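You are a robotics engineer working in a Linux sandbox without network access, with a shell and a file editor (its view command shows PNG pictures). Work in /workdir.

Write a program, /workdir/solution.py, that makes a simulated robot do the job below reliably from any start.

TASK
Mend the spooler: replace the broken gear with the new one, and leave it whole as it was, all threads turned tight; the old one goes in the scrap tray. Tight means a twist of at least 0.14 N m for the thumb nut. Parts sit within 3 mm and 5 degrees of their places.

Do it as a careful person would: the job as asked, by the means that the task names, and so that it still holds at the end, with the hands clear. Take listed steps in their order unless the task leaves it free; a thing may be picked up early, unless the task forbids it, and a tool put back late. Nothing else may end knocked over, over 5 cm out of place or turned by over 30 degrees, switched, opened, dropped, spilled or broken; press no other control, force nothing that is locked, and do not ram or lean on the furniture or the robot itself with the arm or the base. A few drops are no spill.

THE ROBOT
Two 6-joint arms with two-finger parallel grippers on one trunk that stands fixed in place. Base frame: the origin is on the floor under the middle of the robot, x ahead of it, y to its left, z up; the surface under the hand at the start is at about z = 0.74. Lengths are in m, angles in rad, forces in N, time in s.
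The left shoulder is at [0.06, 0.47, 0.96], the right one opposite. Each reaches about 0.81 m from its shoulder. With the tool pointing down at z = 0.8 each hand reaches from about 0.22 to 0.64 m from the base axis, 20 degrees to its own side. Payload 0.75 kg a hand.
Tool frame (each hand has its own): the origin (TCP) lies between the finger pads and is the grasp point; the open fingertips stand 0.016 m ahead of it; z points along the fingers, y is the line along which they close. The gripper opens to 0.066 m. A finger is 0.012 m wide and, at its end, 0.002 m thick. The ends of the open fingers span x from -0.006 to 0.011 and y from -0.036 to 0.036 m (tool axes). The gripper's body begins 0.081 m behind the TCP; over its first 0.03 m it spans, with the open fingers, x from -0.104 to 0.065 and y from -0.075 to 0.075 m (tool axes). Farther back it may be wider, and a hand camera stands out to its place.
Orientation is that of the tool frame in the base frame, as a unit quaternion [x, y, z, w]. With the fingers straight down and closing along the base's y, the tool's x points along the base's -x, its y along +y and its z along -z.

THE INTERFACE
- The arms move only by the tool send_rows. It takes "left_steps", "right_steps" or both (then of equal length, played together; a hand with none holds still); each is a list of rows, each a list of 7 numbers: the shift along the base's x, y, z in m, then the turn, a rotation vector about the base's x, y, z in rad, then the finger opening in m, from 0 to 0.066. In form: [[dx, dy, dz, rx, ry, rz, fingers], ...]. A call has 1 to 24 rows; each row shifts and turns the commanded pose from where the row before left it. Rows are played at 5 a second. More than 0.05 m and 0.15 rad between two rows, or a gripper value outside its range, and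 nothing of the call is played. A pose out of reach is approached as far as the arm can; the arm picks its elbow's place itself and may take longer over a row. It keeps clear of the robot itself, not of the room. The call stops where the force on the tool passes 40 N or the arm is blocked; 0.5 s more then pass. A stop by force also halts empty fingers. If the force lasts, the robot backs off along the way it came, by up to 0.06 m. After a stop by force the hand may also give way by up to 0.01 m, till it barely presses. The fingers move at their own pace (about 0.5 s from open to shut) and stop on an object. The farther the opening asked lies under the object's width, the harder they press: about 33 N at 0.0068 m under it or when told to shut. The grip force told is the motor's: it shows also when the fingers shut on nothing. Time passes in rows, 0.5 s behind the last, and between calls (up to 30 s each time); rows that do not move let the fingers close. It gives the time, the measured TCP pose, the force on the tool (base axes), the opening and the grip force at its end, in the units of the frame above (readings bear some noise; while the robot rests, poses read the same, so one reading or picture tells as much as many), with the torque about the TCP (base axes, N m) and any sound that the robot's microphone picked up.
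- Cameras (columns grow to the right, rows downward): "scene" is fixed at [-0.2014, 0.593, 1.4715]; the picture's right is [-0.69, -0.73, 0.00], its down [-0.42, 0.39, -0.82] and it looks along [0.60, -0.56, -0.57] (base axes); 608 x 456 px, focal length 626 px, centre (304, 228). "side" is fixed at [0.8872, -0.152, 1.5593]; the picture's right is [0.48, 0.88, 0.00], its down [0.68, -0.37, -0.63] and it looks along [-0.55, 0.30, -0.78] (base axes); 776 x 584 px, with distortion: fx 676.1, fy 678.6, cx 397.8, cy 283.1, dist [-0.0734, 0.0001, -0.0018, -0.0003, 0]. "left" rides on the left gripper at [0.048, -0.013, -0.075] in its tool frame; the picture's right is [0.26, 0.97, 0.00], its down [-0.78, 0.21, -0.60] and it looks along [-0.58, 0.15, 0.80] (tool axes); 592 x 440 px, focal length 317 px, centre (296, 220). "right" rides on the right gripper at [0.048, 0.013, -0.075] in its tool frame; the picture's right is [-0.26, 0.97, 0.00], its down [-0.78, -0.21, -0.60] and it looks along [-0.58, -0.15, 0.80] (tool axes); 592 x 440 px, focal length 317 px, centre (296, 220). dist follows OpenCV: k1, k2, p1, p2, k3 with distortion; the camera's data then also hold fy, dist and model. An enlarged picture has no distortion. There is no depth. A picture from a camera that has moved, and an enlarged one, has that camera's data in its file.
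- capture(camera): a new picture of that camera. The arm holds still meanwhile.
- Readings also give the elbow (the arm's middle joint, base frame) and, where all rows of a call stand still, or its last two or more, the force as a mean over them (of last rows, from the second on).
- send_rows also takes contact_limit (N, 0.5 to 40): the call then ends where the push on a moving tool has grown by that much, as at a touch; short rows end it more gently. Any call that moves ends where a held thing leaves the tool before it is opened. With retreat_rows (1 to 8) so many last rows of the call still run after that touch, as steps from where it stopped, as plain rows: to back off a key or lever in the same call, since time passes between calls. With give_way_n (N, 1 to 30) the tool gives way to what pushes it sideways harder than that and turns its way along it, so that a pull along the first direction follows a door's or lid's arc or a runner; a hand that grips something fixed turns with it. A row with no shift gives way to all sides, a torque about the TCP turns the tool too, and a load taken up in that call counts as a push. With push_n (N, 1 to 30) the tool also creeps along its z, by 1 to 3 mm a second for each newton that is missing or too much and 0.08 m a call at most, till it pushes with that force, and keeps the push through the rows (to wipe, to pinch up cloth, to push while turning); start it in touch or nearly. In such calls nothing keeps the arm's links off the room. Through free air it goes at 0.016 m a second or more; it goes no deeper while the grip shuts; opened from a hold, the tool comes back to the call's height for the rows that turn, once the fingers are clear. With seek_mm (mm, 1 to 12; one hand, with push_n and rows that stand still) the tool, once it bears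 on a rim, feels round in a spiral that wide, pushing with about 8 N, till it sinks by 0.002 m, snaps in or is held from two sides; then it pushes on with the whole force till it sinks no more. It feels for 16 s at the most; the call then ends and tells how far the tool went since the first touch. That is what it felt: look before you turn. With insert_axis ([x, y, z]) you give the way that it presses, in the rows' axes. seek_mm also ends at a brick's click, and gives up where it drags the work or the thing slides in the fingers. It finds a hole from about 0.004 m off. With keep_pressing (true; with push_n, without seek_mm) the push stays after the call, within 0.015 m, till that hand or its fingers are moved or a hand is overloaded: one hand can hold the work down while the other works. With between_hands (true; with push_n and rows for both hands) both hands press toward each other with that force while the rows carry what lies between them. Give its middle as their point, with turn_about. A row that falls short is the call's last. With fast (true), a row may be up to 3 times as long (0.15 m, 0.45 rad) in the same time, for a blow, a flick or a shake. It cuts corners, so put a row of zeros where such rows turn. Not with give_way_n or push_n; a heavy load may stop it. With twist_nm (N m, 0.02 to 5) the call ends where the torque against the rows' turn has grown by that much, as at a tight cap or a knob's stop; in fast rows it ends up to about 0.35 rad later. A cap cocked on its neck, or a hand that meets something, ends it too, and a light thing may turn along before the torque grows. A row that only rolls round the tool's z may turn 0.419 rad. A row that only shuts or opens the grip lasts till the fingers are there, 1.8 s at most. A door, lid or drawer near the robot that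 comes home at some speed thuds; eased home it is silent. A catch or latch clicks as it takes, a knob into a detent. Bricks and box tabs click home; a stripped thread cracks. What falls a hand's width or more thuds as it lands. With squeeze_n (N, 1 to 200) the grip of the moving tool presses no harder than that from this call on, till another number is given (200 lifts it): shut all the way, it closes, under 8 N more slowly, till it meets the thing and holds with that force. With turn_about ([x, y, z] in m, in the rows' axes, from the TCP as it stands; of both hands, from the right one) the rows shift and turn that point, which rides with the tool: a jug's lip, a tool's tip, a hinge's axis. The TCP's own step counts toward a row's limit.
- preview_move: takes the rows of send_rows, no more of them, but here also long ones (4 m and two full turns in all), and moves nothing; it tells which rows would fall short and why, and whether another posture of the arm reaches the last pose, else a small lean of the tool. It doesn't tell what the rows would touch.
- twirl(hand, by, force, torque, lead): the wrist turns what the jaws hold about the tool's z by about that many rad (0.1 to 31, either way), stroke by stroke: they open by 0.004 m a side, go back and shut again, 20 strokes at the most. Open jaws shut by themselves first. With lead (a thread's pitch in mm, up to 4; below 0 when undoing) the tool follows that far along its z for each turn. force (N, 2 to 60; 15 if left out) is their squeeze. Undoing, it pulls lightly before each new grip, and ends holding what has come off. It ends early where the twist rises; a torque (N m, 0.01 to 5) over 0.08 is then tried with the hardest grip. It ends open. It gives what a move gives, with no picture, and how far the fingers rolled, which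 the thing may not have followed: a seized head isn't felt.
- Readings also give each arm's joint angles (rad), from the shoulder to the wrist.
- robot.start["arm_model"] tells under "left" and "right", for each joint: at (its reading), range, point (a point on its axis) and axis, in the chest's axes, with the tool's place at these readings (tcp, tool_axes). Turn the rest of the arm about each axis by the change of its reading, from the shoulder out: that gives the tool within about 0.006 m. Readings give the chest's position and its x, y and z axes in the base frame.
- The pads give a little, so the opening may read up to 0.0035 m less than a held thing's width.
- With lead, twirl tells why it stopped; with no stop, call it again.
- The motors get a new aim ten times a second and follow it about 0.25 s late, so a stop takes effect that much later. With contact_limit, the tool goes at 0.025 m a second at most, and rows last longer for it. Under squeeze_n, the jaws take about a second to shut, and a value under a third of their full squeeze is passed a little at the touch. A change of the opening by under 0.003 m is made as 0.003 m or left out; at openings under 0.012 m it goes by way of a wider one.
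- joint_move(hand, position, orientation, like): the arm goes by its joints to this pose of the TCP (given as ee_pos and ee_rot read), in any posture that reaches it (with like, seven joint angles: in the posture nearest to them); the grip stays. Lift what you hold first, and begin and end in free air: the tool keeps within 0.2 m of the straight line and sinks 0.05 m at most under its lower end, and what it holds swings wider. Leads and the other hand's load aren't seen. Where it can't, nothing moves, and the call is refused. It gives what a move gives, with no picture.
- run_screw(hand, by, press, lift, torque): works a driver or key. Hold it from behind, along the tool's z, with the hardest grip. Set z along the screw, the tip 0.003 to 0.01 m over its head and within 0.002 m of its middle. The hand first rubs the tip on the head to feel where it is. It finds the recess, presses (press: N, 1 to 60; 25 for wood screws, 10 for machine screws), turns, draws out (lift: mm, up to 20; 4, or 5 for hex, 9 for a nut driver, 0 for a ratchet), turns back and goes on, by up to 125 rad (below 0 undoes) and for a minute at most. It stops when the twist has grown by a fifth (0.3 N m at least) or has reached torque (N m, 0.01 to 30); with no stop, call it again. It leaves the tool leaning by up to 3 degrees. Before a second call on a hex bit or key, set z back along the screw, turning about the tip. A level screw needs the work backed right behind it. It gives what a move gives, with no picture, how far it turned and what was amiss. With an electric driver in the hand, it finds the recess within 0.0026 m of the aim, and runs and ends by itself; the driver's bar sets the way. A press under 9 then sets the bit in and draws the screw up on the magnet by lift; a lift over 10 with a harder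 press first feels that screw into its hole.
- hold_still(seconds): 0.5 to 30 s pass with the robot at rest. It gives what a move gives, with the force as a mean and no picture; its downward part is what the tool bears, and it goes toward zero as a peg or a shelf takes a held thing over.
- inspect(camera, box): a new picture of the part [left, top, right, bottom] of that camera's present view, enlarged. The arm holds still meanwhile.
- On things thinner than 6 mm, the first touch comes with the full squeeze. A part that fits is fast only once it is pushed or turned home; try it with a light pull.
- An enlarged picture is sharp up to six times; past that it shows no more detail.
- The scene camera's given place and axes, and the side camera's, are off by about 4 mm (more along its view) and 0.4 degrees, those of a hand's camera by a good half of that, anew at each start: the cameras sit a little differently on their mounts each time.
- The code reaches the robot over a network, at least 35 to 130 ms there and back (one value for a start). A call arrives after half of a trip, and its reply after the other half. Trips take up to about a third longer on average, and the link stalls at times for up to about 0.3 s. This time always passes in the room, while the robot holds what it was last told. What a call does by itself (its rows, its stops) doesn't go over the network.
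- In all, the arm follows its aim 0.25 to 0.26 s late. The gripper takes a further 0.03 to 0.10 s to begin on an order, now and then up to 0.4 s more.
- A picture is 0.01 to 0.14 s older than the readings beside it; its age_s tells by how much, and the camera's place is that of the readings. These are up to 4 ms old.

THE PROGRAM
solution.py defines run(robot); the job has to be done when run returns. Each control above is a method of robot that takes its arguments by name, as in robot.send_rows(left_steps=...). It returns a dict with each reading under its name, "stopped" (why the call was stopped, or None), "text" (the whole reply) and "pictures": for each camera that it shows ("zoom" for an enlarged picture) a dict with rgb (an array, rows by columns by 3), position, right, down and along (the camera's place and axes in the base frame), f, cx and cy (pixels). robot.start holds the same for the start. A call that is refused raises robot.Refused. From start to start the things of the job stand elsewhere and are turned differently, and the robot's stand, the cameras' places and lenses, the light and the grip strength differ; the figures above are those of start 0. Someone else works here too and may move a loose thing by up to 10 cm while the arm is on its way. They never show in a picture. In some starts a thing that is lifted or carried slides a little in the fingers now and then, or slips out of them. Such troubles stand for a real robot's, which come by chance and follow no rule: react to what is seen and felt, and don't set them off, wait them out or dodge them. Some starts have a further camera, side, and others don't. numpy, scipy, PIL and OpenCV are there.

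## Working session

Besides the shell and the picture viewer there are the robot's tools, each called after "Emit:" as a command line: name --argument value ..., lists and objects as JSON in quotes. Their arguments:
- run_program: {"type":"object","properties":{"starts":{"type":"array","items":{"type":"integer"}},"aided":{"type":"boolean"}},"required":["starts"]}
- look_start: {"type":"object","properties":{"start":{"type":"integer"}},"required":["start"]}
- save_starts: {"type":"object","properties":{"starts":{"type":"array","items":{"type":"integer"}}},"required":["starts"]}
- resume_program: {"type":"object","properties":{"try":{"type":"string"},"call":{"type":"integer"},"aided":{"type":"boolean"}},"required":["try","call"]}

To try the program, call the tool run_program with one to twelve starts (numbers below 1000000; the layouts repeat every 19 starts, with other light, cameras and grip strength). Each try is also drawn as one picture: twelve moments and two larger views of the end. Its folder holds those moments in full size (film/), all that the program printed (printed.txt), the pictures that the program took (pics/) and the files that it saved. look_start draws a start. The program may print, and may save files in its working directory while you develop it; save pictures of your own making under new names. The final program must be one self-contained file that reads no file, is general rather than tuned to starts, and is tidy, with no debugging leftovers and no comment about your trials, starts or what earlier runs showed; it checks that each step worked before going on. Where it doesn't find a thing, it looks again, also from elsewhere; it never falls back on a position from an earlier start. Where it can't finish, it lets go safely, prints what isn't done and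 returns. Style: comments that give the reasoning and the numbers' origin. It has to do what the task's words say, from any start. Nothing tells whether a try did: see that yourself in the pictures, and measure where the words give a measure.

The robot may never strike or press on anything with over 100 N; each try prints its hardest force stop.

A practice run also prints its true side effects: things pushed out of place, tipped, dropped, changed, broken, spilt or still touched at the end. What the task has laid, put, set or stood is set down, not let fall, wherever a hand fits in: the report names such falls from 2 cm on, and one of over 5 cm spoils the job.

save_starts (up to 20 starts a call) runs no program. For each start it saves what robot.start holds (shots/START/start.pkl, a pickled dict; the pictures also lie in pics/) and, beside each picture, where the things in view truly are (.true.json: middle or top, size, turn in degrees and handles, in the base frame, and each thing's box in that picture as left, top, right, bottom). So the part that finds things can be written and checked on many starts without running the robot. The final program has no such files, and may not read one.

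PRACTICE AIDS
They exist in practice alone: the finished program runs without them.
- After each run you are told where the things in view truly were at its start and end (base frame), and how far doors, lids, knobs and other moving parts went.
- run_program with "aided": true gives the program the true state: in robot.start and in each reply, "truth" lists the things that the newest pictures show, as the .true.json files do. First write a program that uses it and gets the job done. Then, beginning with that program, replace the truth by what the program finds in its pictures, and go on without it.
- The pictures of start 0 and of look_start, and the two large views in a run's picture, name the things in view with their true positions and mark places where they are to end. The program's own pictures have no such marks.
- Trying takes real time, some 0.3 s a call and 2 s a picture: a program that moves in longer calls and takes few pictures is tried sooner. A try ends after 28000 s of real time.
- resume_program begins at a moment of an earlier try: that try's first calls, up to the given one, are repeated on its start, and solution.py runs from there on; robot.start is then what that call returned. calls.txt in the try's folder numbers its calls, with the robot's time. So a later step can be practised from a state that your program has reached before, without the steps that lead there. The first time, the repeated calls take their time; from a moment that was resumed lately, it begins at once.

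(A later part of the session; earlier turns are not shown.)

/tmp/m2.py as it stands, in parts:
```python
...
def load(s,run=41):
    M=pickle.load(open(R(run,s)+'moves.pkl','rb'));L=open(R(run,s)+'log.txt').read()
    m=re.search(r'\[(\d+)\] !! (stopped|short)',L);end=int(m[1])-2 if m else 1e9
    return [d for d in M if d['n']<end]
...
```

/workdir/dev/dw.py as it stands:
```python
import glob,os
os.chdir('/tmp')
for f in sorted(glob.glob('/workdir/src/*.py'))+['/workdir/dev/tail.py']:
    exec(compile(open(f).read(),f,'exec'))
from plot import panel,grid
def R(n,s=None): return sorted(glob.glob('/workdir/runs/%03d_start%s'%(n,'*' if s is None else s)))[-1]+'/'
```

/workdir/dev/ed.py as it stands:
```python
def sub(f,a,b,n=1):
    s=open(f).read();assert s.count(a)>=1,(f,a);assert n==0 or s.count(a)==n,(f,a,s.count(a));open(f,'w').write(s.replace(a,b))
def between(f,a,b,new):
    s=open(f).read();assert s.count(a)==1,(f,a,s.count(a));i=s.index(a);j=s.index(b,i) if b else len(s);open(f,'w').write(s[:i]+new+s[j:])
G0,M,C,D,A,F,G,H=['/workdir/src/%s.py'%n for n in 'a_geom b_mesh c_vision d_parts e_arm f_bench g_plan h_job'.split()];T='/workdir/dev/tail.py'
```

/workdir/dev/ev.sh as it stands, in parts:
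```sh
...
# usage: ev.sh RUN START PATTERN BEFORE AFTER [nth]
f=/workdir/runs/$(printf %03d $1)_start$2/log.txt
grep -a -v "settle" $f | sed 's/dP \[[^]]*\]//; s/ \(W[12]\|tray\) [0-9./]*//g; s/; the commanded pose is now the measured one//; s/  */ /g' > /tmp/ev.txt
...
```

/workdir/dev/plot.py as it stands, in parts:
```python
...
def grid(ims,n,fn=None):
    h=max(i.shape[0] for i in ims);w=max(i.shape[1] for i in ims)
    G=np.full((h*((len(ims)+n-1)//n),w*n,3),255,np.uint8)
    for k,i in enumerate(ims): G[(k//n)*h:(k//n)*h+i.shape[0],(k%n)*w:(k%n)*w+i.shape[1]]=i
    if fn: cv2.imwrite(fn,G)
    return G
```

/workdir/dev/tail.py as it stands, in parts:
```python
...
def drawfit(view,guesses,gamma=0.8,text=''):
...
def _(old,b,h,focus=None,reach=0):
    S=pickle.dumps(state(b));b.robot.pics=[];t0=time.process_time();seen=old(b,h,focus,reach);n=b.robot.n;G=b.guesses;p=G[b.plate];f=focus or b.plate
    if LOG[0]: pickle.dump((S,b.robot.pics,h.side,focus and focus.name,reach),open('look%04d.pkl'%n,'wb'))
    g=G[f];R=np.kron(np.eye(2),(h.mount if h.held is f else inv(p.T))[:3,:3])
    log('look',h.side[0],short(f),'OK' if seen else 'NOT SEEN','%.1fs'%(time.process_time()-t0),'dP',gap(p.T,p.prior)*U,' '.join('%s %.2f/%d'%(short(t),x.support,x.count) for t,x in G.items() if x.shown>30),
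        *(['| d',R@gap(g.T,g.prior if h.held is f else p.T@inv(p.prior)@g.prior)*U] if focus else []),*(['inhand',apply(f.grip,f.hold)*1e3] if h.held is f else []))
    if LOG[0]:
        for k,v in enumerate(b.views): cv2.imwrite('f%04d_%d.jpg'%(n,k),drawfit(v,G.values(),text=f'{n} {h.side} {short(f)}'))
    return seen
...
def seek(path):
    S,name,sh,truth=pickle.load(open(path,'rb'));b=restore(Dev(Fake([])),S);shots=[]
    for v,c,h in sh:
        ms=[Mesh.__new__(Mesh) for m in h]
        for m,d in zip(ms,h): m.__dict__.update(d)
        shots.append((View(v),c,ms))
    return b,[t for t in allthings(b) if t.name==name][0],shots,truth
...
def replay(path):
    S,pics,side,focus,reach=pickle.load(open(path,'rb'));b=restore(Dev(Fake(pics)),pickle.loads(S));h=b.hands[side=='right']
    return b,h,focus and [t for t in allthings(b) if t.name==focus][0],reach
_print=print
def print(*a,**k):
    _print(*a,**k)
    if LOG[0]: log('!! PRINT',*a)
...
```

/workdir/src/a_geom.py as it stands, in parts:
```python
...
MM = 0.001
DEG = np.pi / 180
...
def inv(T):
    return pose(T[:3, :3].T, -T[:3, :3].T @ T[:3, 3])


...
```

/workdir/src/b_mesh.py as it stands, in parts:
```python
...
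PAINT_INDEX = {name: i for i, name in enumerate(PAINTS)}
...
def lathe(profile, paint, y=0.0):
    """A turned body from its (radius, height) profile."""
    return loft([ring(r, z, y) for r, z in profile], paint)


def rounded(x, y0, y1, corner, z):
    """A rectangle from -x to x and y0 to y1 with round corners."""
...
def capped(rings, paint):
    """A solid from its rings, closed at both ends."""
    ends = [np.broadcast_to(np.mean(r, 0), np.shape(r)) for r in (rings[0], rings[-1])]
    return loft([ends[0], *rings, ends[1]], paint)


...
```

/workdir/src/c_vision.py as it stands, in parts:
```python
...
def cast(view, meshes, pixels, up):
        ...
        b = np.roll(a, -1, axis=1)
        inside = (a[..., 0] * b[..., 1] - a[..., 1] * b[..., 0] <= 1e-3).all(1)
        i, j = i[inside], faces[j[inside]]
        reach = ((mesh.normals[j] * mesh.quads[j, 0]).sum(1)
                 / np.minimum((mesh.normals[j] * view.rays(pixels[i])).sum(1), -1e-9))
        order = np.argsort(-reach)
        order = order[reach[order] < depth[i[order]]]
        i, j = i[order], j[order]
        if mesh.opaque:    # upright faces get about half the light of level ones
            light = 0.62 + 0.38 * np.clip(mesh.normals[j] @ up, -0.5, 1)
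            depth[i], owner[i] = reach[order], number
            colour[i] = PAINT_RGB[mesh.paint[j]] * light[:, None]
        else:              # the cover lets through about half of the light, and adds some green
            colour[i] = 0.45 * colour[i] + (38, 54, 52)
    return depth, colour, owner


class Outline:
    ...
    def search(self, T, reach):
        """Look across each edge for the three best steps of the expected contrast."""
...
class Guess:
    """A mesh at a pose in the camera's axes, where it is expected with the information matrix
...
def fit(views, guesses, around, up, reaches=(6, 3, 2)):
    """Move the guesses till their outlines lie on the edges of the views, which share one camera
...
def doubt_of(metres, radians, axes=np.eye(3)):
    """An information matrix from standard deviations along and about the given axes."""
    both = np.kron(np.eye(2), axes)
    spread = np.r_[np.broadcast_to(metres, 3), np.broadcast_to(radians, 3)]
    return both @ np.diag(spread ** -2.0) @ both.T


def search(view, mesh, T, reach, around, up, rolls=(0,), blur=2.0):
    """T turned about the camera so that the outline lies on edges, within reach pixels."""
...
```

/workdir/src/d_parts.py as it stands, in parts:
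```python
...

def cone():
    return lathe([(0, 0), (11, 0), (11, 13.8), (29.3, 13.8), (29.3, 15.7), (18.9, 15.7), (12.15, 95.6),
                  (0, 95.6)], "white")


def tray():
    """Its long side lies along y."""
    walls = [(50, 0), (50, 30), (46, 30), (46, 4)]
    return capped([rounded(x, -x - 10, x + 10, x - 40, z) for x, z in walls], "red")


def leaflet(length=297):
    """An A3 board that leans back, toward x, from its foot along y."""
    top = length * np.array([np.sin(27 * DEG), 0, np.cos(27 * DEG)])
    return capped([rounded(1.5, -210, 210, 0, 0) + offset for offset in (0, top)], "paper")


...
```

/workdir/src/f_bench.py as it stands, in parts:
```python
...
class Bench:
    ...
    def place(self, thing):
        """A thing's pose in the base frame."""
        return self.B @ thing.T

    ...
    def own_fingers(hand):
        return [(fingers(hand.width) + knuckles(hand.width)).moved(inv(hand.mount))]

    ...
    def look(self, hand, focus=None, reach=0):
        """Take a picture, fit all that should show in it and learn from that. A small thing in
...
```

View /tmp/v.png

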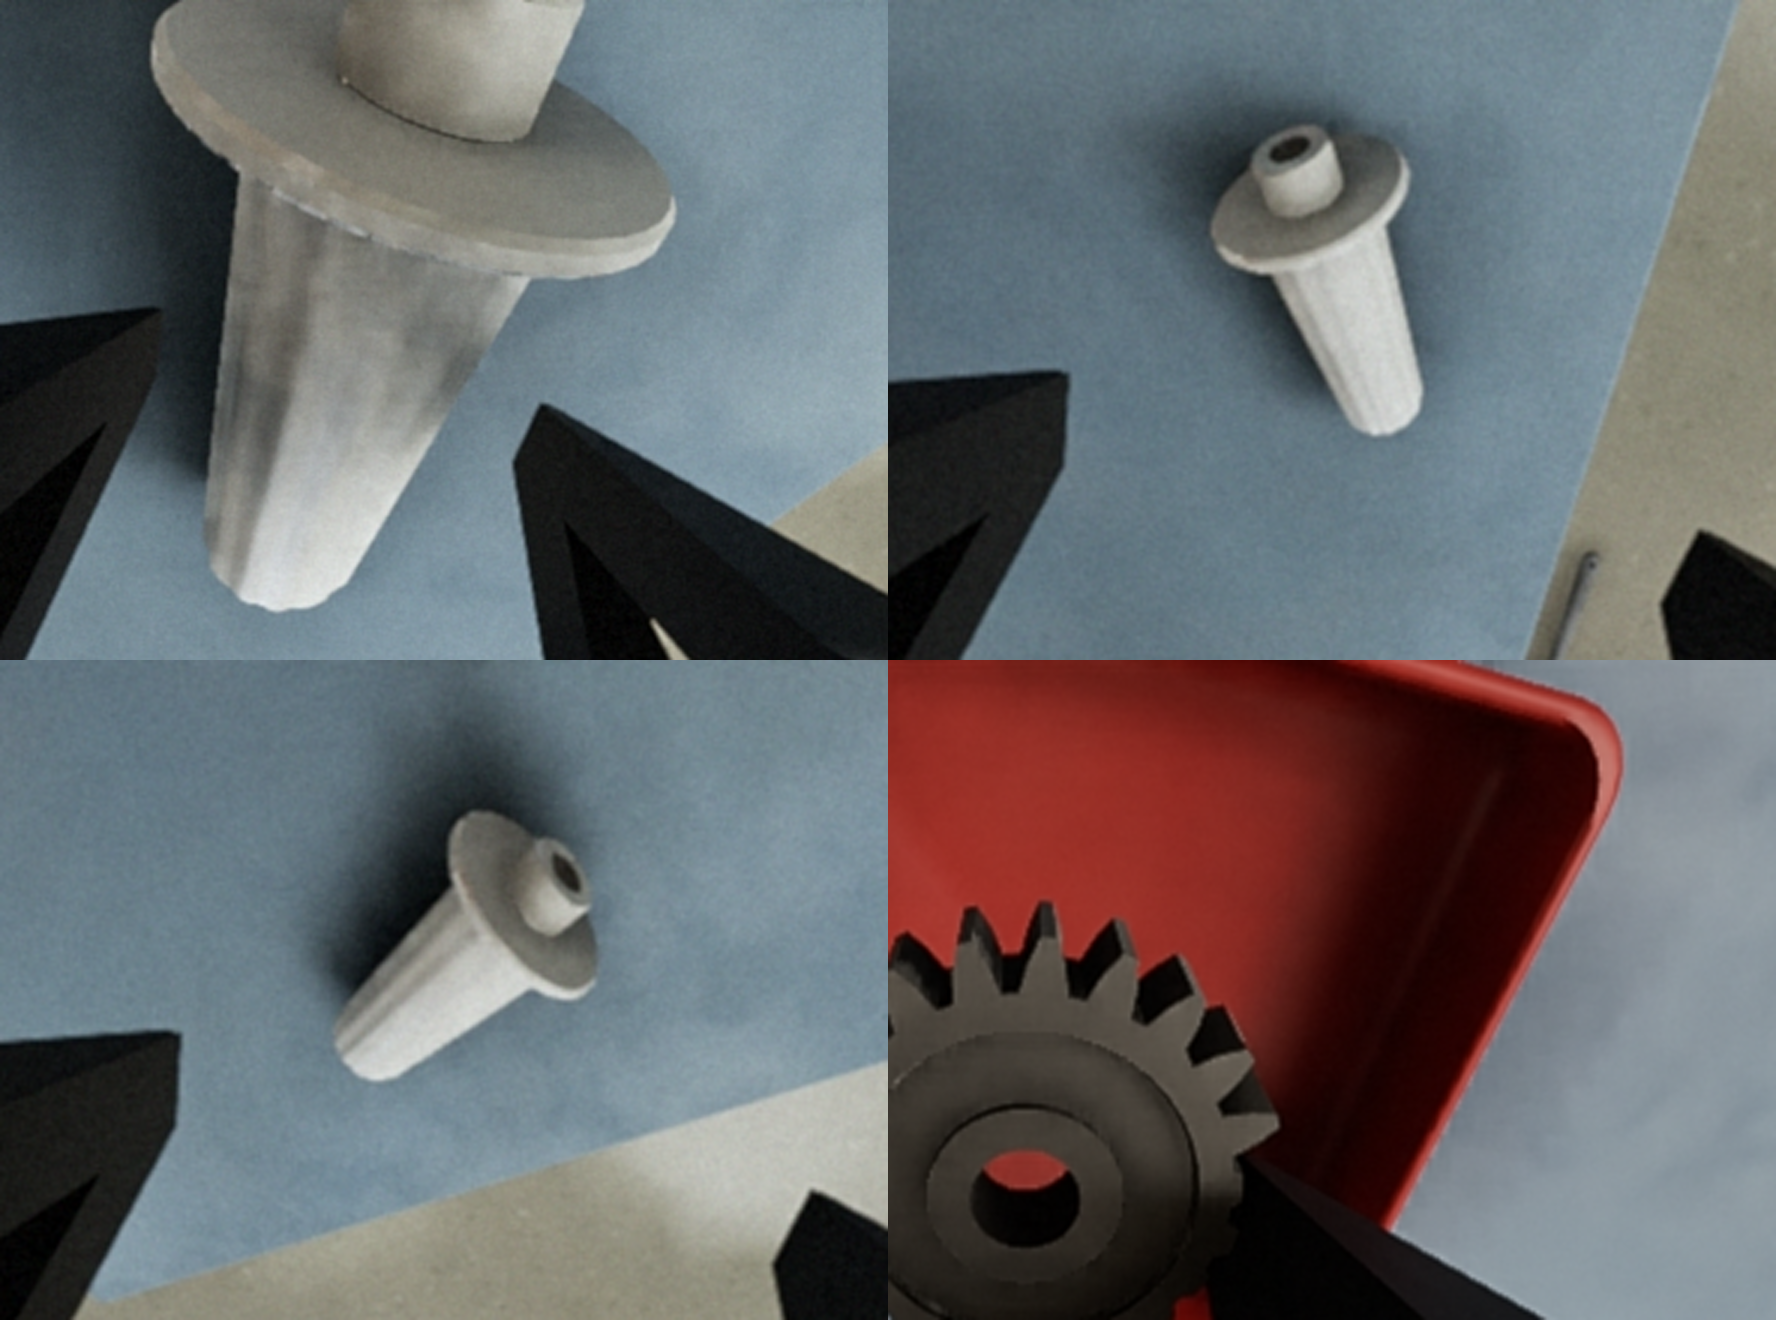

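```bash
cd /workdir && cat > dev/shape.py <<'E'
from dw import *
import sys
def log(*a): pass
def cases(name,runs,extra=(),n=10,seed=0):
    out=[];L=[]
    for r in runs:
        for d in glob.glob('/workdir/runs/%03d_start*'%r):
            for l in open(d+'/log.txt',errors='ignore'):
                m=re.match(r'\[(\d+)\] look . %s OK'%name,l)
                if m: L.append(d+'/look%04d.pkl'%int(m[1]))
    rng=np.random.default_rng(seed);L=[L[i] for i in rng.permutation(len(L))[:n]]+list(extra)
    for p in L:
        b,h,f,reach=replay(p);b.look(h,f,reach);G=b.guesses
        out.append((b.views[:1],G[f].T,b.own_fingers(h)+[g.mesh.moved(g.T) for t,g in G.items() if t is not f and g.shown>20],G[b.plate].T[:3,2],p))
    return out
def score(mesh,C,draw=False):
    s=[];ims=[]
    for views,T,around,up,p in C:
        g=Guess(mesh,T,doubt_of(1.5*MM,1*DEG));fit(views,[g],around,up,(6,4,2,2));s.append((g.count,g.support))
        if draw: ims.append(drawfit(views[0],[g],text='%.2f'%g.support))
    if draw: grid(ims[-12:],4,'/tmp/v.png')
    return np.array(s)
def descend(make,p,C,steps=(1,.5,.25),fixed=()):
    f=lambda p:(lambda s:(s[:,0]*s[:,1]**.3).sum())(score(make(**p),C));best=f(p)
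    for st in steps:
        for k in p:
            if k in fixed: continue
            for sg in (1,-1):
                moved=False
                while 1:
                    q={**p,k:p[k]+sg*st};v=f(q)
                    if v>best+1: best,p,moved=v,q,True
                    else: break
                if moved: break
        _print(st,round(best),p,flush=True)
    return p
E
cat > /tmp/t4.py <<'E'
exec(open('/workdir/dev/shape.py').read())
C=cases('cone',[50,51],[R(51,33)+'look%04d.pkl'%n for n in (894,897)],12)
b,t,shots,truth=seek(sorted(glob.glob(R(51,33)+'seek*cone*'))[3])
b2,h,f,_=replay(R(51,33)+'look0897.pkl')
for v,c,hd in shots: C.append(([v],inv(c)@b2.place(f),hd,c[2,:3],''))
_print(np.round(score(cone(),C)[:,1],2).tolist())
def make(hr,hz,fr,ft,fc,br,tr,H,tc): return lathe([(0,0),(hr,0),(hr,hz),(fr-fc,hz),(fr,hz+fc),(fr,hz+ft-fc),(fr-fc,hz+ft),(br,hz+ft),(tr,H-tc),(tr-tc,H),(0,H)],'white')
p=descend(make,dict(hr=11,hz=14,fr=29,ft=4,fc=1,br=20,tr=14,H=96,tc=1.5),C,(.5,.25))
_print(np.round(score(make(**p),C,True)[:,1],2).tolist())
E
cat > /tmp/t5.py <<'E'
exec(open('/workdir/dev/shape.py').read())
C=cases('tray',[50,51],[R(51,19)+'look%04d.pkl'%n for n in (396,)],11)
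_print(np.round(score(tray(),C)[:,1],2).tolist())
def make(X,Y,c,H,t,x0):
    walls=[(x0,0),(0,H-3),(0,H),(t,H),(t,H-4),(t+1,12),(t+3.5,7),(t+8,4.5),(t+13,4)]
    return capped([rounded(X-d,-Y+d,Y-d,max(c-d,1),z) for d,z in walls],'red')
p=descend(make,dict(X=50,Y=60,c=10,H=30,t=3,x0=1),C,(1,.5))
_print(np.round(score(make(**p),C)[:,1],2).tolist())
E
(dev/py /tmp/t5.py 2>&1 | grep -v "^\[[0-9]*\] " > /tmp/o2) & dev/py /tmp/t4.py 2>&1| grep -v "^\[[0-9]*\] "; wait; cat /tmp/o2
```

```text
Traceback (most recent call last):
  File "/tmp/t4.py", line 2, in <module>
    C=cases('cone',[50,51],[R(51,33)+'look%04d.pkl'%n for n in (894,897)],12)
  File "<string>", line 13, in cases
  File "/workdir/dev/tail.py", line 63, in <lambda>
    old=getattr(cls,name);setattr(cls,name,lambda s,*a,**k:f(old,s,*a,**k))
                                                           ~^^^^^^^^^^^^^^
  File "/workdir/dev/tail.py", line 68, in _
    S=pickle.dumps(state(b));b.robot.pics=[];t0=time.process_time();seen=old(b,h,focus,reach);n=b.robot.n;G=b.guesses;p=G[b.plate];f=focus or b.plate
                                                                         ~~~^^^^^^^^^^^^^^^^^
  File "/workdir/src/f_bench.py", line 208, in look
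    expected = self.expected(hand, H)
  File "/workdir/src/f_bench.py", line 176, in expected
    T = tool @ shift(y=-apply(part.grip, part.hold)[1]) @ part.grip
                        ~~~~~^^^^^^^^^^^^^^^^^^^^^^
  File "/workdir/src/a_geom.py", line 47, in apply
    return (points.reshape(-1, 3) @ T[:3, :3].T + T[:3, 3]).reshape(points.shape)
            ~~~~~~~~~~~~~~^^^^^^^
ValueError: cannot reshape array of size 1 into shape (3)
Traceback (most recent call last):
  File "/tmp/t5.py", line 2, in <module>
    C=cases('tray',[50,51],[R(51,19)+'look%04d.pkl'%n for n in (396,)],11)
  File "<string>", line 13, in cases
  File "/workdir/dev/tail.py", line 63, in <lambda>
    old=getattr(cls,name);setattr(cls,name,lambda s,*a,**k:f(old,s,*a,**k))
                                                           ~^^^^^^^^^^^^^^
  File "/workdir/dev/tail.py", line 68, in _
    S=pickle.dumps(state(b));b.robot.pics=[];t0=time.process_time();seen=old(b,h,focus,reach);n=b.robot.n;G=b.guesses;p=G[b.plate];f=focus or b.plate
                                                                         ~~~^^^^^^^^^^^^^^^^^
  File "/workdir/src/f_bench.py", line 208, in look
    expected = self.expected(hand, H)
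  File "/workdir/src/f_bench.py", line 176, in expected
    T = tool @ shift(y=-apply(part.grip, part.hold)[1]) @ part.grip
                        ~~~~~^^^^^^^^^^^^^^^^^^^^^^
  File "/workdir/src/a_geom.py", line 47, in apply
    return (points.reshape(-1, 3) @ T[:3, :3].T + T[:3, 3]).reshape(points.shape)
            ~~~~~~~~~~~~~~^^^^^^^
ValueError: cannot reshape array of size 1 into shape (3)
```

```bash
cd /workdir && sed -i 's/\[50,51\]/[51]/' /tmp/t4.py /tmp/t5.py; (dev/py /tmp/t5.py 2>&1 | grep -v "^\[[0-9]*\] " > /tmp/o2) & dev/py /tmp/t4.py 2>&1| grep -v "^\[[0-9]*\] "; wait; cat /tmp/o2
```

```text
Traceback (most recent call last):
  File "/tmp/t4.py", line 6, in <module>
    _print(np.round(score(cone(),C)[:,1],2).tolist())
    ^^^^^^
NameError: name '_print' is not defined. Did you mean: 'print'?
Traceback (most recent call last):
  File "/tmp/t5.py", line 3, in <module>
    _print(np.round(score(tray(),C)[:,1],2).tolist())
    ^^^^^^
NameError: name '_print' is not defined. Did you mean: 'print'?
```

```bash
cd /workdir && sed -i 's/_print/print/g' /tmp/t4.py /tmp/t5.py dev/shape.py; (dev/py /tmp/t5.py 2>&1 | grep -v "^\[[0-9]*\] " > /tmp/o2) & dev/py /tmp/t4.py 2>&1| grep -v "^\[[0-9]*\] "; wait; cat /tmp/o2
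```

```text
[0.48, 0.37, 0.59, 0.54, 0.43, 0.54, 0.51, 0.43, 0.64, 0.53, 0.51, 0.39, 0.3, 0.27, 0.38, 0.36, 0.36]
0.5 3600 {'hr': 10.5, 'hz': 15.5, 'fr': 29.5, 'ft': 2.5, 'fc': 0.5, 'br': 19.0, 'tr': 13.5, 'H': 97.5, 'tc': 1.5}
0.25 4007 {'hr': 10.5, 'hz': 15.25, 'fr': 29.5, 'ft': 2.5, 'fc': 0.25, 'br': 18.75, 'tr': 13.5, 'H': 98.0, 'tc': 1.75}
[0.53, 0.43, 0.59, 0.52, 0.45, 0.52, 0.51, 0.47, 0.63, 0.53, 0.54, 0.42, 0.35, 0.3, 0.43, 0.38, 0.41]
[0.33, 0.36, 0.34, 0.31, 0.31, 0.36, 0.38, 0.33, 0.38, 0.39, 0.36, 0.3]
1 1879 {'X': 50, 'Y': 60, 'c': 10, 'H': 31, 't': 2, 'x0': 0}
0.5 1888 {'X': 50, 'Y': 60, 'c': 10, 'H': 31.5, 't': 2, 'x0': 0}
[0.45, 0.43, 0.45, 0.44, 0.41, 0.41, 0.37, 0.43, 0.43, 0.42, 0.41, 0.41]
```

```bash
cd /workdir && cat > /tmp/t4.py <<'E'
exec(open('/workdir/dev/shape.py').read())
C=cases('cone',[51],[R(51,33)+'look%04d.pkl'%n for n in (894,897)],10,3)
b,t,shots,truth=seek(sorted(glob.glob(R(51,33)+'seek*cone*'))[3])
b2,h,f,_=replay(R(51,33)+'look0897.pkl')
for v,c,hd in shots: C.append(([v],inv(c)@b2.place(f),hd,c[2,:3],''))
print(np.round(score(cone(),C)[:,1],2).tolist())
def make(hr,hz,fr,ft,br,tr,H,tc,tw): return lathe([(0,0),(hr,0),(hr,hz),(fr,hz),(fr,hz+ft),(br,hz+ft),(tr,H-tc),(tr-tw,H),(0,H)],'white')
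p=descend(make,dict(hr=11,hz=14,fr=29,ft=3,br=19.5,tr=14,H=96,tc=1.5,tw=1.5),C,(.5,.25),('H',))
print(np.round(score(make(**p),C,True)[:,1],2).tolist())
E
dev/py /tmp/t4.py 2>&1| grep -v "^\[[0-9]*\] "
```

```text
[0.43, 0.4, 0.54, 0.41, 0.43, 0.53, 0.51, 0.54, 0.39, 0.39, 0.3, 0.27, 0.38, 0.36, 0.36]
0.5 2238 {'hr': 11, 'hz': 15.0, 'fr': 29, 'ft': 2.5, 'br': 18.5, 'tr': 13.5, 'H': 96, 'tc': 2.5, 'tw': 1.5}
0.25 2281 {'hr': 10.75, 'hz': 14.25, 'fr': 29.25, 'ft': 2.25, 'br': 18.75, 'tr': 13.5, 'H': 96, 'tc': 2.5, 'tw': 1.5}
[0.44, 0.41, 0.56, 0.43, 0.46, 0.56, 0.52, 0.57, 0.41, 0.4, 0.31, 0.3, 0.4, 0.36, 0.39]
```

View /tmp/v.png

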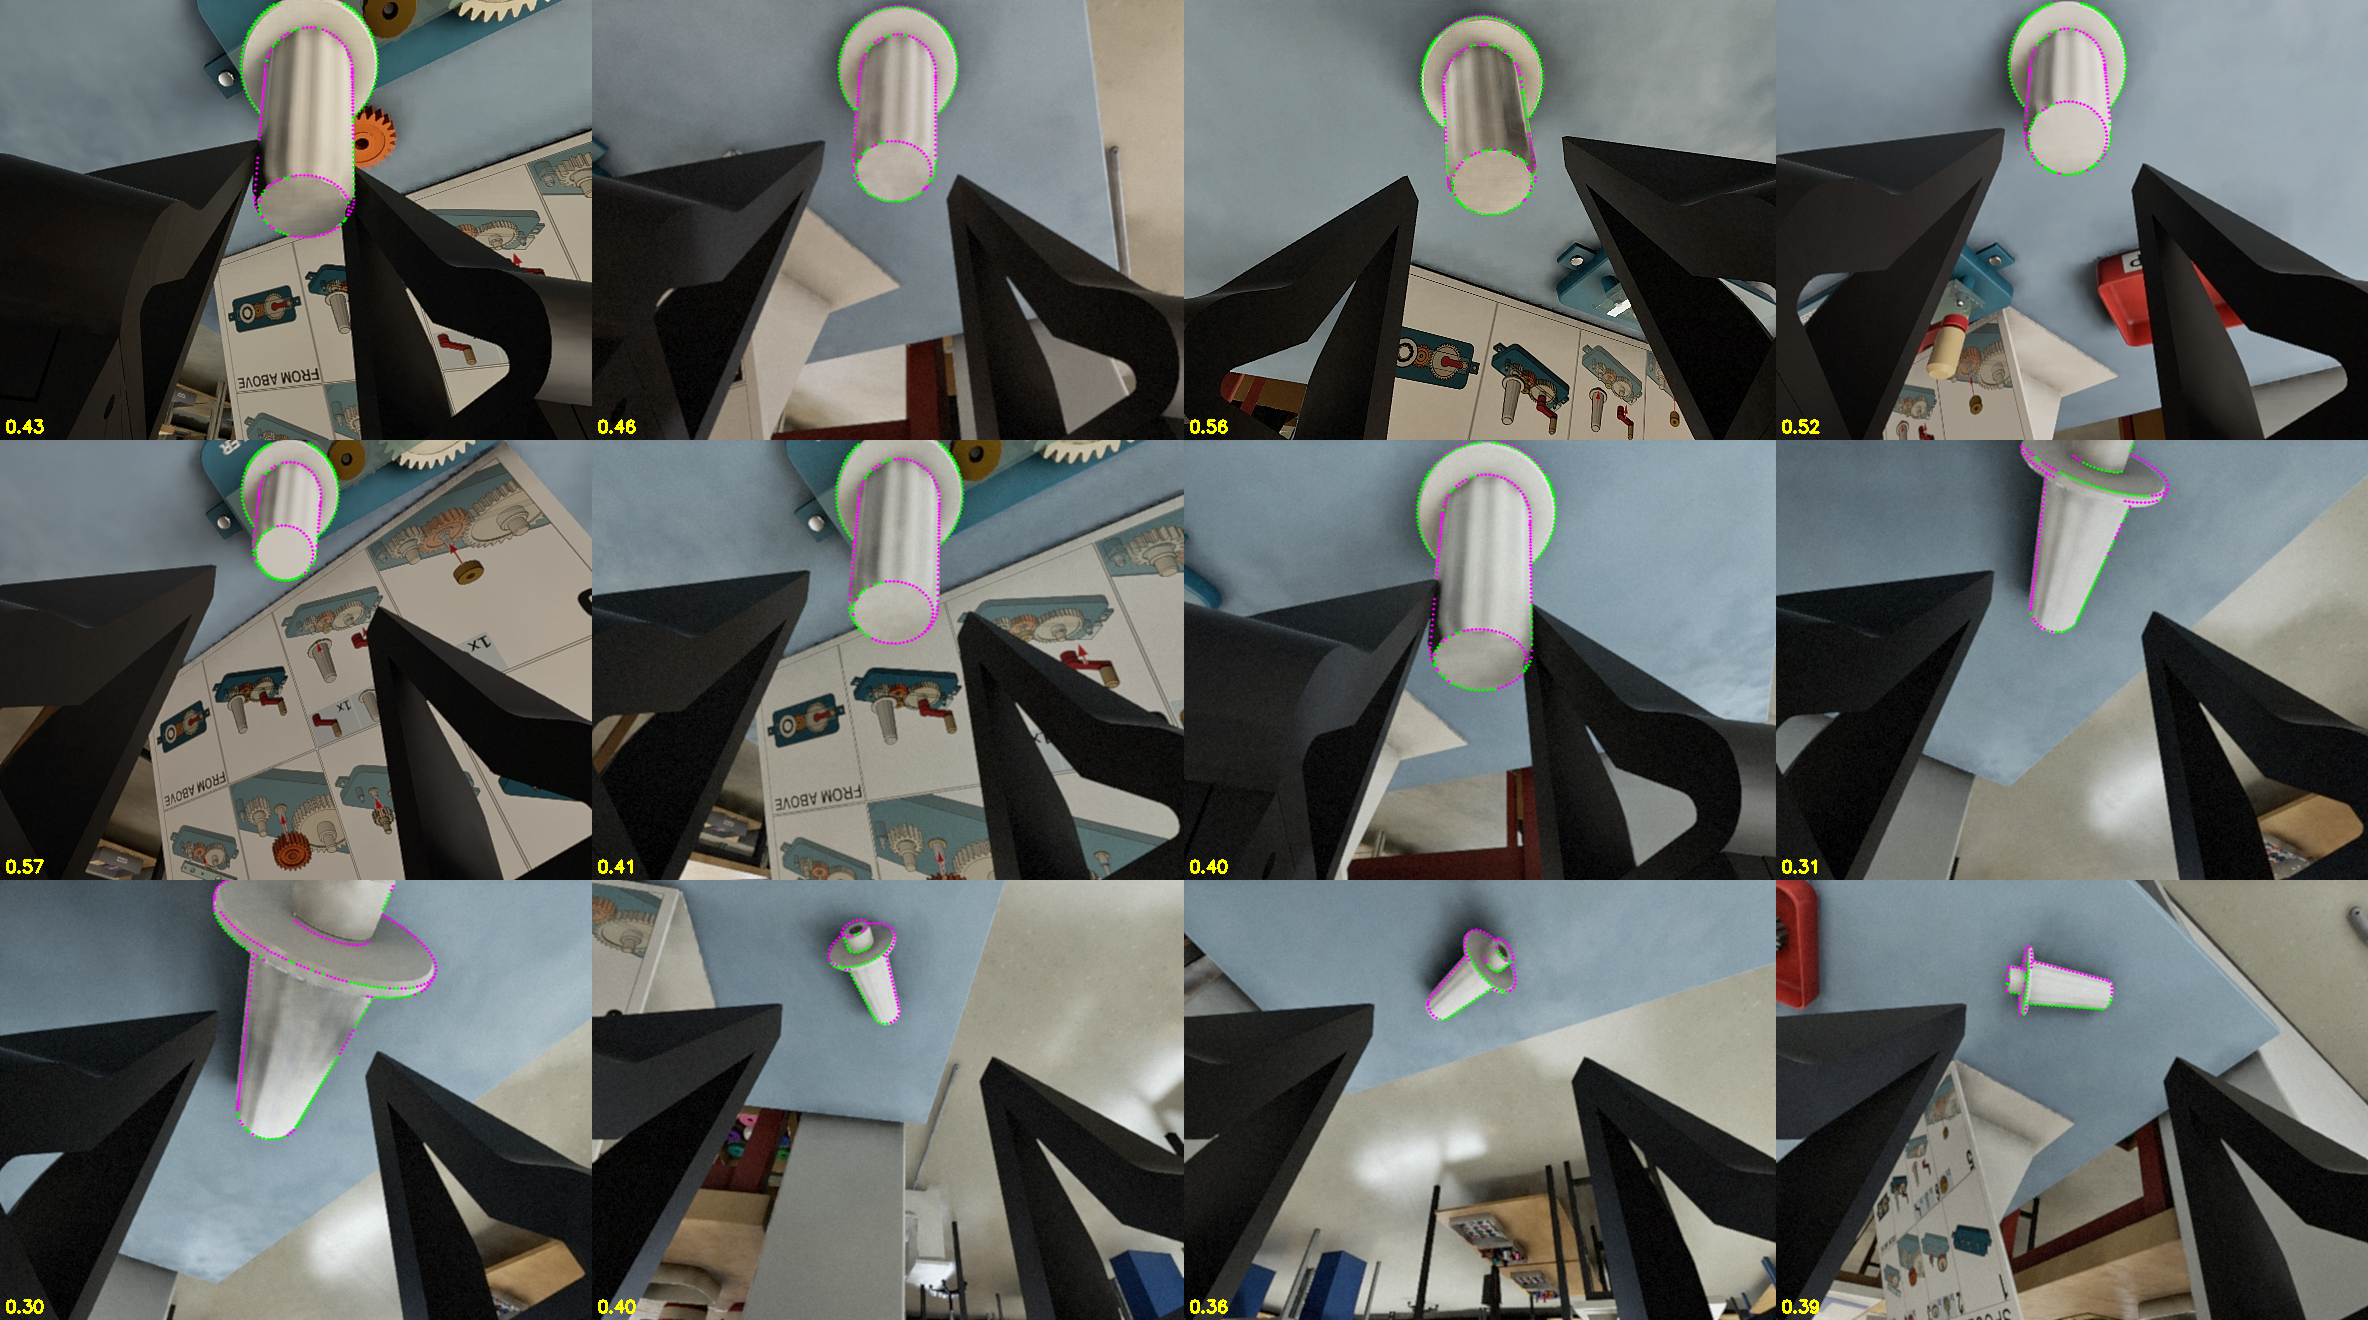

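```bash
cd /workdir && cat > /tmp/e.py <<'E'
from ed import *
sub(C,'''        if mesh.opaque:    # upright faces get about half the light of level ones
            light = 0.62 + 0.38 * np.clip(mesh.normals[j] @ up, -0.5, 1)
''','''        if mesh.opaque:    # upright faces get about half the light of level ones; white stays bright
            shade = np.where(mesh.paint[j] == PAINT_INDEX["white"], 0.06, 0.38)
            light = 1 - shade * (1 - np.clip(mesh.normals[j] @ up, -0.5, 1))
''')
between(D,'def cone():','def leaflet(','''def cone():
    return lathe([(0, 0), (10.8, 0), (10.8, 14), (29.2, 14), (29.2, 16.5), (18.8, 16.5), (13.5, 93.5),
                  (12, 95.8), (0, 95.8)], "white")


def tray():
    """Its long side lies along y. The walls run into the floor in a curve."""
    walls = [(50, 0), (50, 31), (48, 31), (48, 27), (47, 12), (44.5, 7), (40, 4.5), (35, 4)]
    return capped([rounded(x, -x - 10, x + 10, max(x - 40, 1), z) for x, z in walls], "red")


''')
E
dev/py /tmp/e.py; cat > /tmp/t4.py <<'E'
exec(open('/workdir/dev/shape.py').read())
C=cases('cone',[51],[R(51,33)+'look%04d.pkl'%n for n in (894,897)],14,3)
b,t,shots,truth=seek(sorted(glob.glob(R(51,33)+'seek*cone*'))[3])
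b2,h,f,_=replay(R(51,33)+'look0897.pkl')
for v,c,hd in shots: C.append(([v],inv(c)@b2.place(f),hd,c[2,:3],''))
print(np.round(score(cone(),C)[:,1],2).tolist())
def make(hr,hz,fr,ft,br,tr,H,tc,tw): return lathe([(0,0),(hr,0),(hr,hz),(fr,hz),(fr,hz+ft),(br,hz+ft),(tr,H-tc),(tr-tw,H),(0,H)],'white')
p=descend(make,dict(hr=11,hz=14,fr=29.25,ft=2.5,br=19.25,tr=13.5,H=96,tc=2.25,tw=1.5),C,(.5,.25),('H',))
print(np.round(score(make(**p),C,True)[:,1],2).tolist())
E
dev/py /tmp/t4.py 2>&1| grep -v "^\[[0-9]*\] "
```

```text
[0.69, 0.67, 0.78, 0.63, 0.74, 0.76, 0.76, 0.83, 0.62, 0.68, 0.61, 0.68, 0.68, 0.72, 0.61, 0.44, 0.73, 0.64, 0.75]
0.5 3509 {'hr': 11, 'hz': 14, 'fr': 29.25, 'ft': 0.5, 'br': 19.75, 'tr': 13.5, 'H': 96, 'tc': 2.75, 'tw': 1.5}
0.25 3622 {'hr': 11.25, 'hz': 15.0, 'fr': 29.25, 'ft': 0.25, 'br': 19.75, 'tr': 13.75, 'H': 96, 'tc': 2.75, 'tw': 1.5}
[0.73, 0.76, 0.81, 0.66, 0.82, 0.8, 0.78, 0.85, 0.67, 0.72, 0.69, 0.75, 0.76, 0.77, 0.69, 0.55, 0.76, 0.7, 0.73]
```

```bash
cd /workdir && sed -i '/^def make/,$d' /tmp/t4.py && cat >> /tmp/t4.py <<'E'
def make(a,b,c,d,fr): return lathe([(0,0),(11.2,0),(11.2,a),(28,a),(fr,b),(fr,c),(28,d),(19.6,d),(13.75,93.3),(12.25,96),(0,96)],'white')
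for p in [(14,15,16.3,17.3,29.2),(14,14.8,15.4,17,29.25),(14,15,16,17,29.25),(14,15,17,18,29.1)]:
    s=score(make(*p),C);print(p,s[:,0].sum(),np.round(s[:,1],2).tolist())
E
dev/py /tmp/t4.py 2>&1| grep -v "^\[[0-9]*\] "
```

```text
[0.69, 0.67, 0.78, 0.63, 0.74, 0.76, 0.76, 0.83, 0.62, 0.68, 0.61, 0.68, 0.68, 0.72, 0.61, 0.44, 0.73, 0.64, 0.75]
(14, 15, 16.3, 17.3, 29.2) 3847.988702095342 [0.74, 0.75, 0.81, 0.67, 0.81, 0.79, 0.78, 0.85, 0.68, 0.72, 0.71, 0.75, 0.73, 0.77, 0.7, 0.6, 0.73, 0.67, 0.76]
(14, 14.8, 15.4, 17, 29.25) 3960.855744131978 [0.74, 0.76, 0.81, 0.67, 0.81, 0.8, 0.78, 0.85, 0.67, 0.72, 0.69, 0.75, 0.75, 0.77, 0.69, 0.57, 0.74, 0.67, 0.77]
(14, 15, 16, 17, 29.25) 3939.5445426273163 [0.75, 0.75, 0.82, 0.67, 0.82, 0.8, 0.79, 0.85, 0.68, 0.72, 0.7, 0.76, 0.75, 0.77, 0.7, 0.6, 0.72, 0.66, 0.77]
(14, 15, 17, 18, 29.1) 3670.023792625722 [0.74, 0.73, 0.81, 0.65, 0.8, 0.78, 0.79, 0.85, 0.67, 0.71, 0.71, 0.74, 0.73, 0.75, 0.7, 0.63, 0.71, 0.66, 0.75]
```

```bash
cd /workdir && cat > /tmp/e.py <<'E'
from ed import *
between(D,'def cone():','def tray(','''def cone():
    return lathe([(0, 0), (11.2, 0), (11.2, 14), (28, 14), (29.25, 15), (29.25, 16), (28, 17), (19.6, 17),
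                  (13.75, 93.3), (12.25, 96), (0, 96)], "white")


''')
E
dev/py /tmp/e.py; for s in 23 37 32 33 39; do echo "-- $s"; grep -a -B5 "did not come to rest" runs/051_start$s/log.txt | grep -av "look" | cut -c1-170;  grep -a "plan nut" runs/051_start$s/log.txt | head -1| cut -c1-100; done
```

```text
-- 23
[760]   settle 3 [-0.2 -0.1 -0.3 -0.2 -0.1  0.4]
[762]   roll -5.21 twist -0.02 lag -0.005 w 35.6 drift [0.1 0.2 2.4] F [-1.7 -3.1  0.5]
[766] advance left -1.3 xy [-0.4  1.5] z/F 5.4/0 0.8/1 -1.3/1
[774]   settle 8 [-1.1 -0.8 -3.  -0.1  0.4 -0.1]
[774] !! PRINT Trying again: the fingers did not come to rest at the thumb nut
[148] plan nut right [420 -34 793] hd 60 lean 0 s0.569 c12 -> [ 324 -192  757] hd 60 lean 0 s0.391 c
-- 37
[274]   settle 2 [ 0.4 -0.5  0.5 -0.1 -0.3 -0.1]
[276]   roll 5.19 twist -0.03 lag 0.010 w 36.3 drift [-1.2 -0.6 -0.1] F [-1.6  2.6 -0.2]
[282] advance left 0.1 xy [-0.4  2.7] z/F 7.0/-0 1.2/0 0.4/0 0.4/1 0.1/-2
[290]   settle 8 [ 0.9  1.2  3.6  0.1 -0.   0.2]
[290] !! PRINT Trying again: the fingers did not come to rest at the thumb nut
[156] plan nut left [474  68 795] hd -60 lean 0 s0.581 c14 -> [356 224 758] hd -60 lean 0 s0.392 c22
-- 32
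[658]   settle 5 [ 0.3 -0.7  1.4 -0.4  0.2  0.1]
[660]   roll -5.19 twist -0.02 lag -0.009 w 35.9 drift [ 0.6 -1.4 -0.1] F [ 0.6 -0.4  0.9]
[663] advance left -0.7 xy [ 0.9 -1.1] z/F 5.3/1 -0.7/1
[671]   settle 8 [ 1.7 -1.2  4.6 -0.5 -0.6  0.3]
[671] !! PRINT Trying again: the fingers did not come to rest at the thumb nut
[146] plan nut left [468  68 792] hd -59 lean 0 s0.577 c14 -> [308 208 756] hd -59 lean 0 s0.368 c11
-- 33
[229]   settle 5 [ 0.4 -0.9  1.9 -0.1 -0.1  0.3]
[231]   roll 5.17 twist -0.01 lag 0.004 w 35.7 drift [ 0.8 -1.2  2.1] F [-3.6  3.5 -0.9]
[236] advance left -3.8 xy [ 1.8 -0.8] z/F 8.0/-1 1.4/0 0.8/-0 -3.8/-0
[244]   settle 8 [ 3.9 -2.3  4.1 -0.6 -0.8 -0. ]
[244] !! PRINT Trying again: the fingers did not come to rest at the thumb nut
[149] plan nut left [470  66 794] hd -75 lean 0 s0.580 c15 -> [500 288 758] hd -75 lean 0 s0.484 c19
-- 39
[270]   settle 5 [ 0.1  1.4 -1.6  0.2  0.1 -0.1]
[272]   roll 5.19 twist -0.04 lag 0.010 w 36.3 drift [0.3 1.  0.3] F [-0.6  1.1  0.2]
[276] advance left -2.9 xy [0.4 0.1] z/F 8.9/0 3.0/2 -2.9/1
[284]   settle 8 [-1.6  2.  -7.8  0.7  0.6  0.1]
[284] !! PRINT Trying again: the fingers did not come to rest at the thumb nut
[147] plan nut left [471  64 794] hd -75 lean 0 s0.582 c15 -> [356 160 758] hd -75 lean 0 s0.437 c12
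```

```bash
cd /workdir && cat > /tmp/t3.py <<'E'
from dw import *
for s,n0,n1 in ((33,232,244),(32,0,0)):
    M=pickle.load(open(R(51,s)+'moves.pkl','rb'))
    if not n0:
        n1=int(re.search(r'\[(\d+)\] !! PRINT Trying again: the fingers did not',open(R(51,s)+'log.txt',errors='ignore').read())[1]);n0=n1-12
    for m in M:
        if n0<=m['n']<n1:
            print(m['n'],'want',(m['path'][-1]-m['q0'])[:5]*1e3,'got',(m['q1']-m['q0'])[:5]*1e3,'lead0',(m['a0']-m['q0'])[:3]*1e3,'lead1',(m['a1']-m['q1'])[:3]*1e3,'bias',m['bias'][:3]*1e3,'dx',(m['J']@(m['q1']-m['q0']))[:3]*1e3,'F',m['F1'])
    print(M[-1]['q0'])
E
dev/py /tmp/t3.py | sed 's/  */ /g'
```

```text
233 want [ 0.5 0.3 9.6 -1.9 -11.4] got [-0.4 11.7 -0.4 -0.1 -2.9] lead0 [ 2.1 -23.3 5.1] lead1 [ 5.5 -18.4 5.9] bias [ 2.6 -21. -9.2] dx [-0.7 1. -6.6] F [-1.8 2.1 0.4]
234 want [ 0.9 -4.2 14. -1.8 -19.7] got [ 3. 0.9 0.2 -6.6 -13.6] lead0 [ 5.5 -18.4 5.9] lead1 [ 3. -45.8 21.2] bias [ 3.1 -26.7 2.4] dx [ 1.5 -2.1 -0.6] F [ 3.8 -4.5 -0.5]
235 want [-2.1 -4.5 14.1 4.8 -6.9] got [ 0.4 -5.4 26.4 0.8 -14.3] lead0 [ 3. -45.8 21.2] lead1 [ -2.5 -49.2 10.5] bias [ 2. -36. 17.7] dx [-2.8 2.2 -4.6] F [ 5.2 -5. -0.5]
236 want [ -2.5 -0.1 -12.8 4. 8.8] got [-4.8 -2.5 -0.7 8. 3.9] lead0 [ -2.5 -49.2 10.5] lead1 [ -0.9 -46.8 -5.5] bias [ -1.1 -35.6 11.6] dx [0.8 1. 1.7] F [-0.3 -0.4 -1.7]
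237 want [ 0.9 -0.3 -6.8 0. 0. ] got [-0.1 -1.5 -9.1 0.5 0.4] lead0 [ -0.9 -46.8 -5.5] lead1 [ 3. -48.5 -4.6] bias [ -0. -35.6 -2. ] dx [ 1.9 -1.9 3.5] F [ 0.4 0.2 -1.9]
238 want [0.9 1.5 1.7 0. 0. ] got [ 2.2 0.3 4. 2.2 -2.5] lead0 [ 3. -48.5 -4.6] lead1 [ 2.3 -19.8 1.9] bias [ 1.6 -35. -0.8] dx [-1.6 -0.8 -1.3] F [ 2.3 -2. -0.3]
239 want [-2.1 -0.1 0.3 0. 0. ] got [-1.7 -0.2 5.6 -0.4 -1.7] lead0 [ 2.3 -19.8 1.9] lead1 [ -1.4 -19.6 -2.2] bias [ 1. -29.6 -2. ] dx [-0.1 1.6 -1.5] F [ 1.1 -0.8 -0.1]
240 want [-0.2 -0.8 -3.5 0. 0. ] got [ -1. -0.8 -35.8 0.7 16.2] lead0 [ -1.4 -19.6 -2.2] lead1 [ -0.5 -43.5 22.8] bias [ 0.8 -29.6 -4.6] dx [ 4.9 -4.2 11.1] F [-3.1 2.8 -0.1]
241 want [ 2.9 4.6 23.3 -7. -7.5] got [ 0.2 11.2 23.5 -2.9 -5.4] lead0 [ -0.5 -43.5 22.8] lead1 [ 5.5 -22.1 16.5] bias [ 0.8 -29.5 11.6] dx [ -4.9 5.4 -13.3] F [ 0.8 -2.2 1.5]
242 want [ 2.7 -6.6 -0.1 -4.1 -2.1] got [ 3.7 -5.6 14.5 -1.8 -9. ] lead0 [ 5.5 -22.1 16.5] lead1 [ 5. -47.8 1.8] bias [ 4.1 -32.8 11.5] dx [-2.2 -0.3 -1. ] F [ 3.3 -2.3 -0.6]
243 want [ -1. -1. -14.6 -2.3 6.9] got [ 0.1 -0.4 -1.6 0.3 10.2] lead0 [ 5. -47.8 1.8] lead1 [ 0.4 -47.9 -6.5] bias [ 3.5 -33.3 11.5] dx [-1.2 1. 0.7] F [-0.5 0.9 -1.1]
[0.1 0.8 0.4 0. 1.8 0.6]
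662 want [ 0.3 3.7 3.1 5.9 -5.8] got [ -0.1 1.2 18.1 6.1 -17.9] lead0 [ -0.9 -15.7 -8.1] lead1 [ -0.8 2.5 -20.6] bias [ -3.1 -14. -10.5] dx [-2. 0.4 -5.9] F [ 1. -1. 0.7]
663 want [ 0.2 1.8 -5.9 0. 0. ] got [ 0.1 9.2 -8.7 1.2 3.2] lead0 [ -0.8 2.5 -20.6] lead1 [ -1. -6.2 -20.2] bias [ -3.1 -12.7 -18. ] dx [-0. -0.4 -2.8] F [-4.8 4.1 0.4]
664 want [-0.3 -5.7 -0.6 0. 0. ] got [-0.7 0.1 -2.6 -0.1 3.7] lead0 [ -1. -6.2 -20.2] lead1 [ -0.7 -36.2 -19.6] bias [ -3.1 -16.5 -16.6] dx [0.3 0.3 0.7] F [ 0.6 -1.1 -1.3]
665 want [ 0.5 -3.9 -1.7 0. 0. ] got [ 0.2 -6.9 -3.4 -1.4 1.1] lead0 [ -0.7 -36.2 -19.6] lead1 [ -0.9 -37.4 -19. ] bias [ -3.1 -26.4 -15.6] dx [ 1.4 -1.2 5. ] F [ 3.1 -1.8 -1.6]
666 want [0.7 3.6 0.5 0. 0. ] got [ 0.3 2.5 -1.8 2.7 10.1] lead0 [ -0.9 -37.4 -19. ] lead1 [-0.5 -9.8 -7.5] bias [ -3. -24.9 -14.8] dx [-1.8 0.9 -1. ] F [-3. 2.6 0.8]
667 want [-0.4 6.2 -7.8 0. 0. ] got [ 0. 3.1 -12.2 -0.1 7.2] lead0 [-0.5 -9.8 -7.5] lead1 [ -5.2 -7.3 -14.2] bias [ -2.8 -24.4 -13.7] dx [ 1. -1. 1.8] F [-3.6 3.6 0.3]
668 want [-0.4 6.9 -3.1 0. 0. ] got [-2.6 1.8 -4.5 0.4 2.6] lead0 [ -5.2 -7.3 -14.2] lead1 [ -3.6 -3.7 -14.9] bias [ -3.8 -22.8 -11.4] dx [1.3 0.7 0.3] F [0.2 0.3 0.6]
669 want [ 2. 6.5 -1.3 0. 0. ] got [ 0.2 14.5 -2.6 0.3 4.8] lead0 [ -3.6 -3.7 -14.9] lead1 [ 1.1 -7.6 -14.4] bias [ -2.7 -13.5 -10.7] dx [-2. 1.8 -7.7] F [-4. 4.3 0.3]
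670 want [ 2.8 -18.6 22.3 -3.1 -25.4] got [ 2.9 -7.4 16.1 -1.8 -16. ] lead0 [ 1.1 -7.6 -14.4] lead1 [ 1.6 -42.8 1.2] bias [ -0.3 -17.5 -10. ] dx [-1. -0.9 -0.4] F [ 5.6 -4.3 -0.7]
[ 0.9 0.8 0.5 -0.1 1.6 0. ]
```

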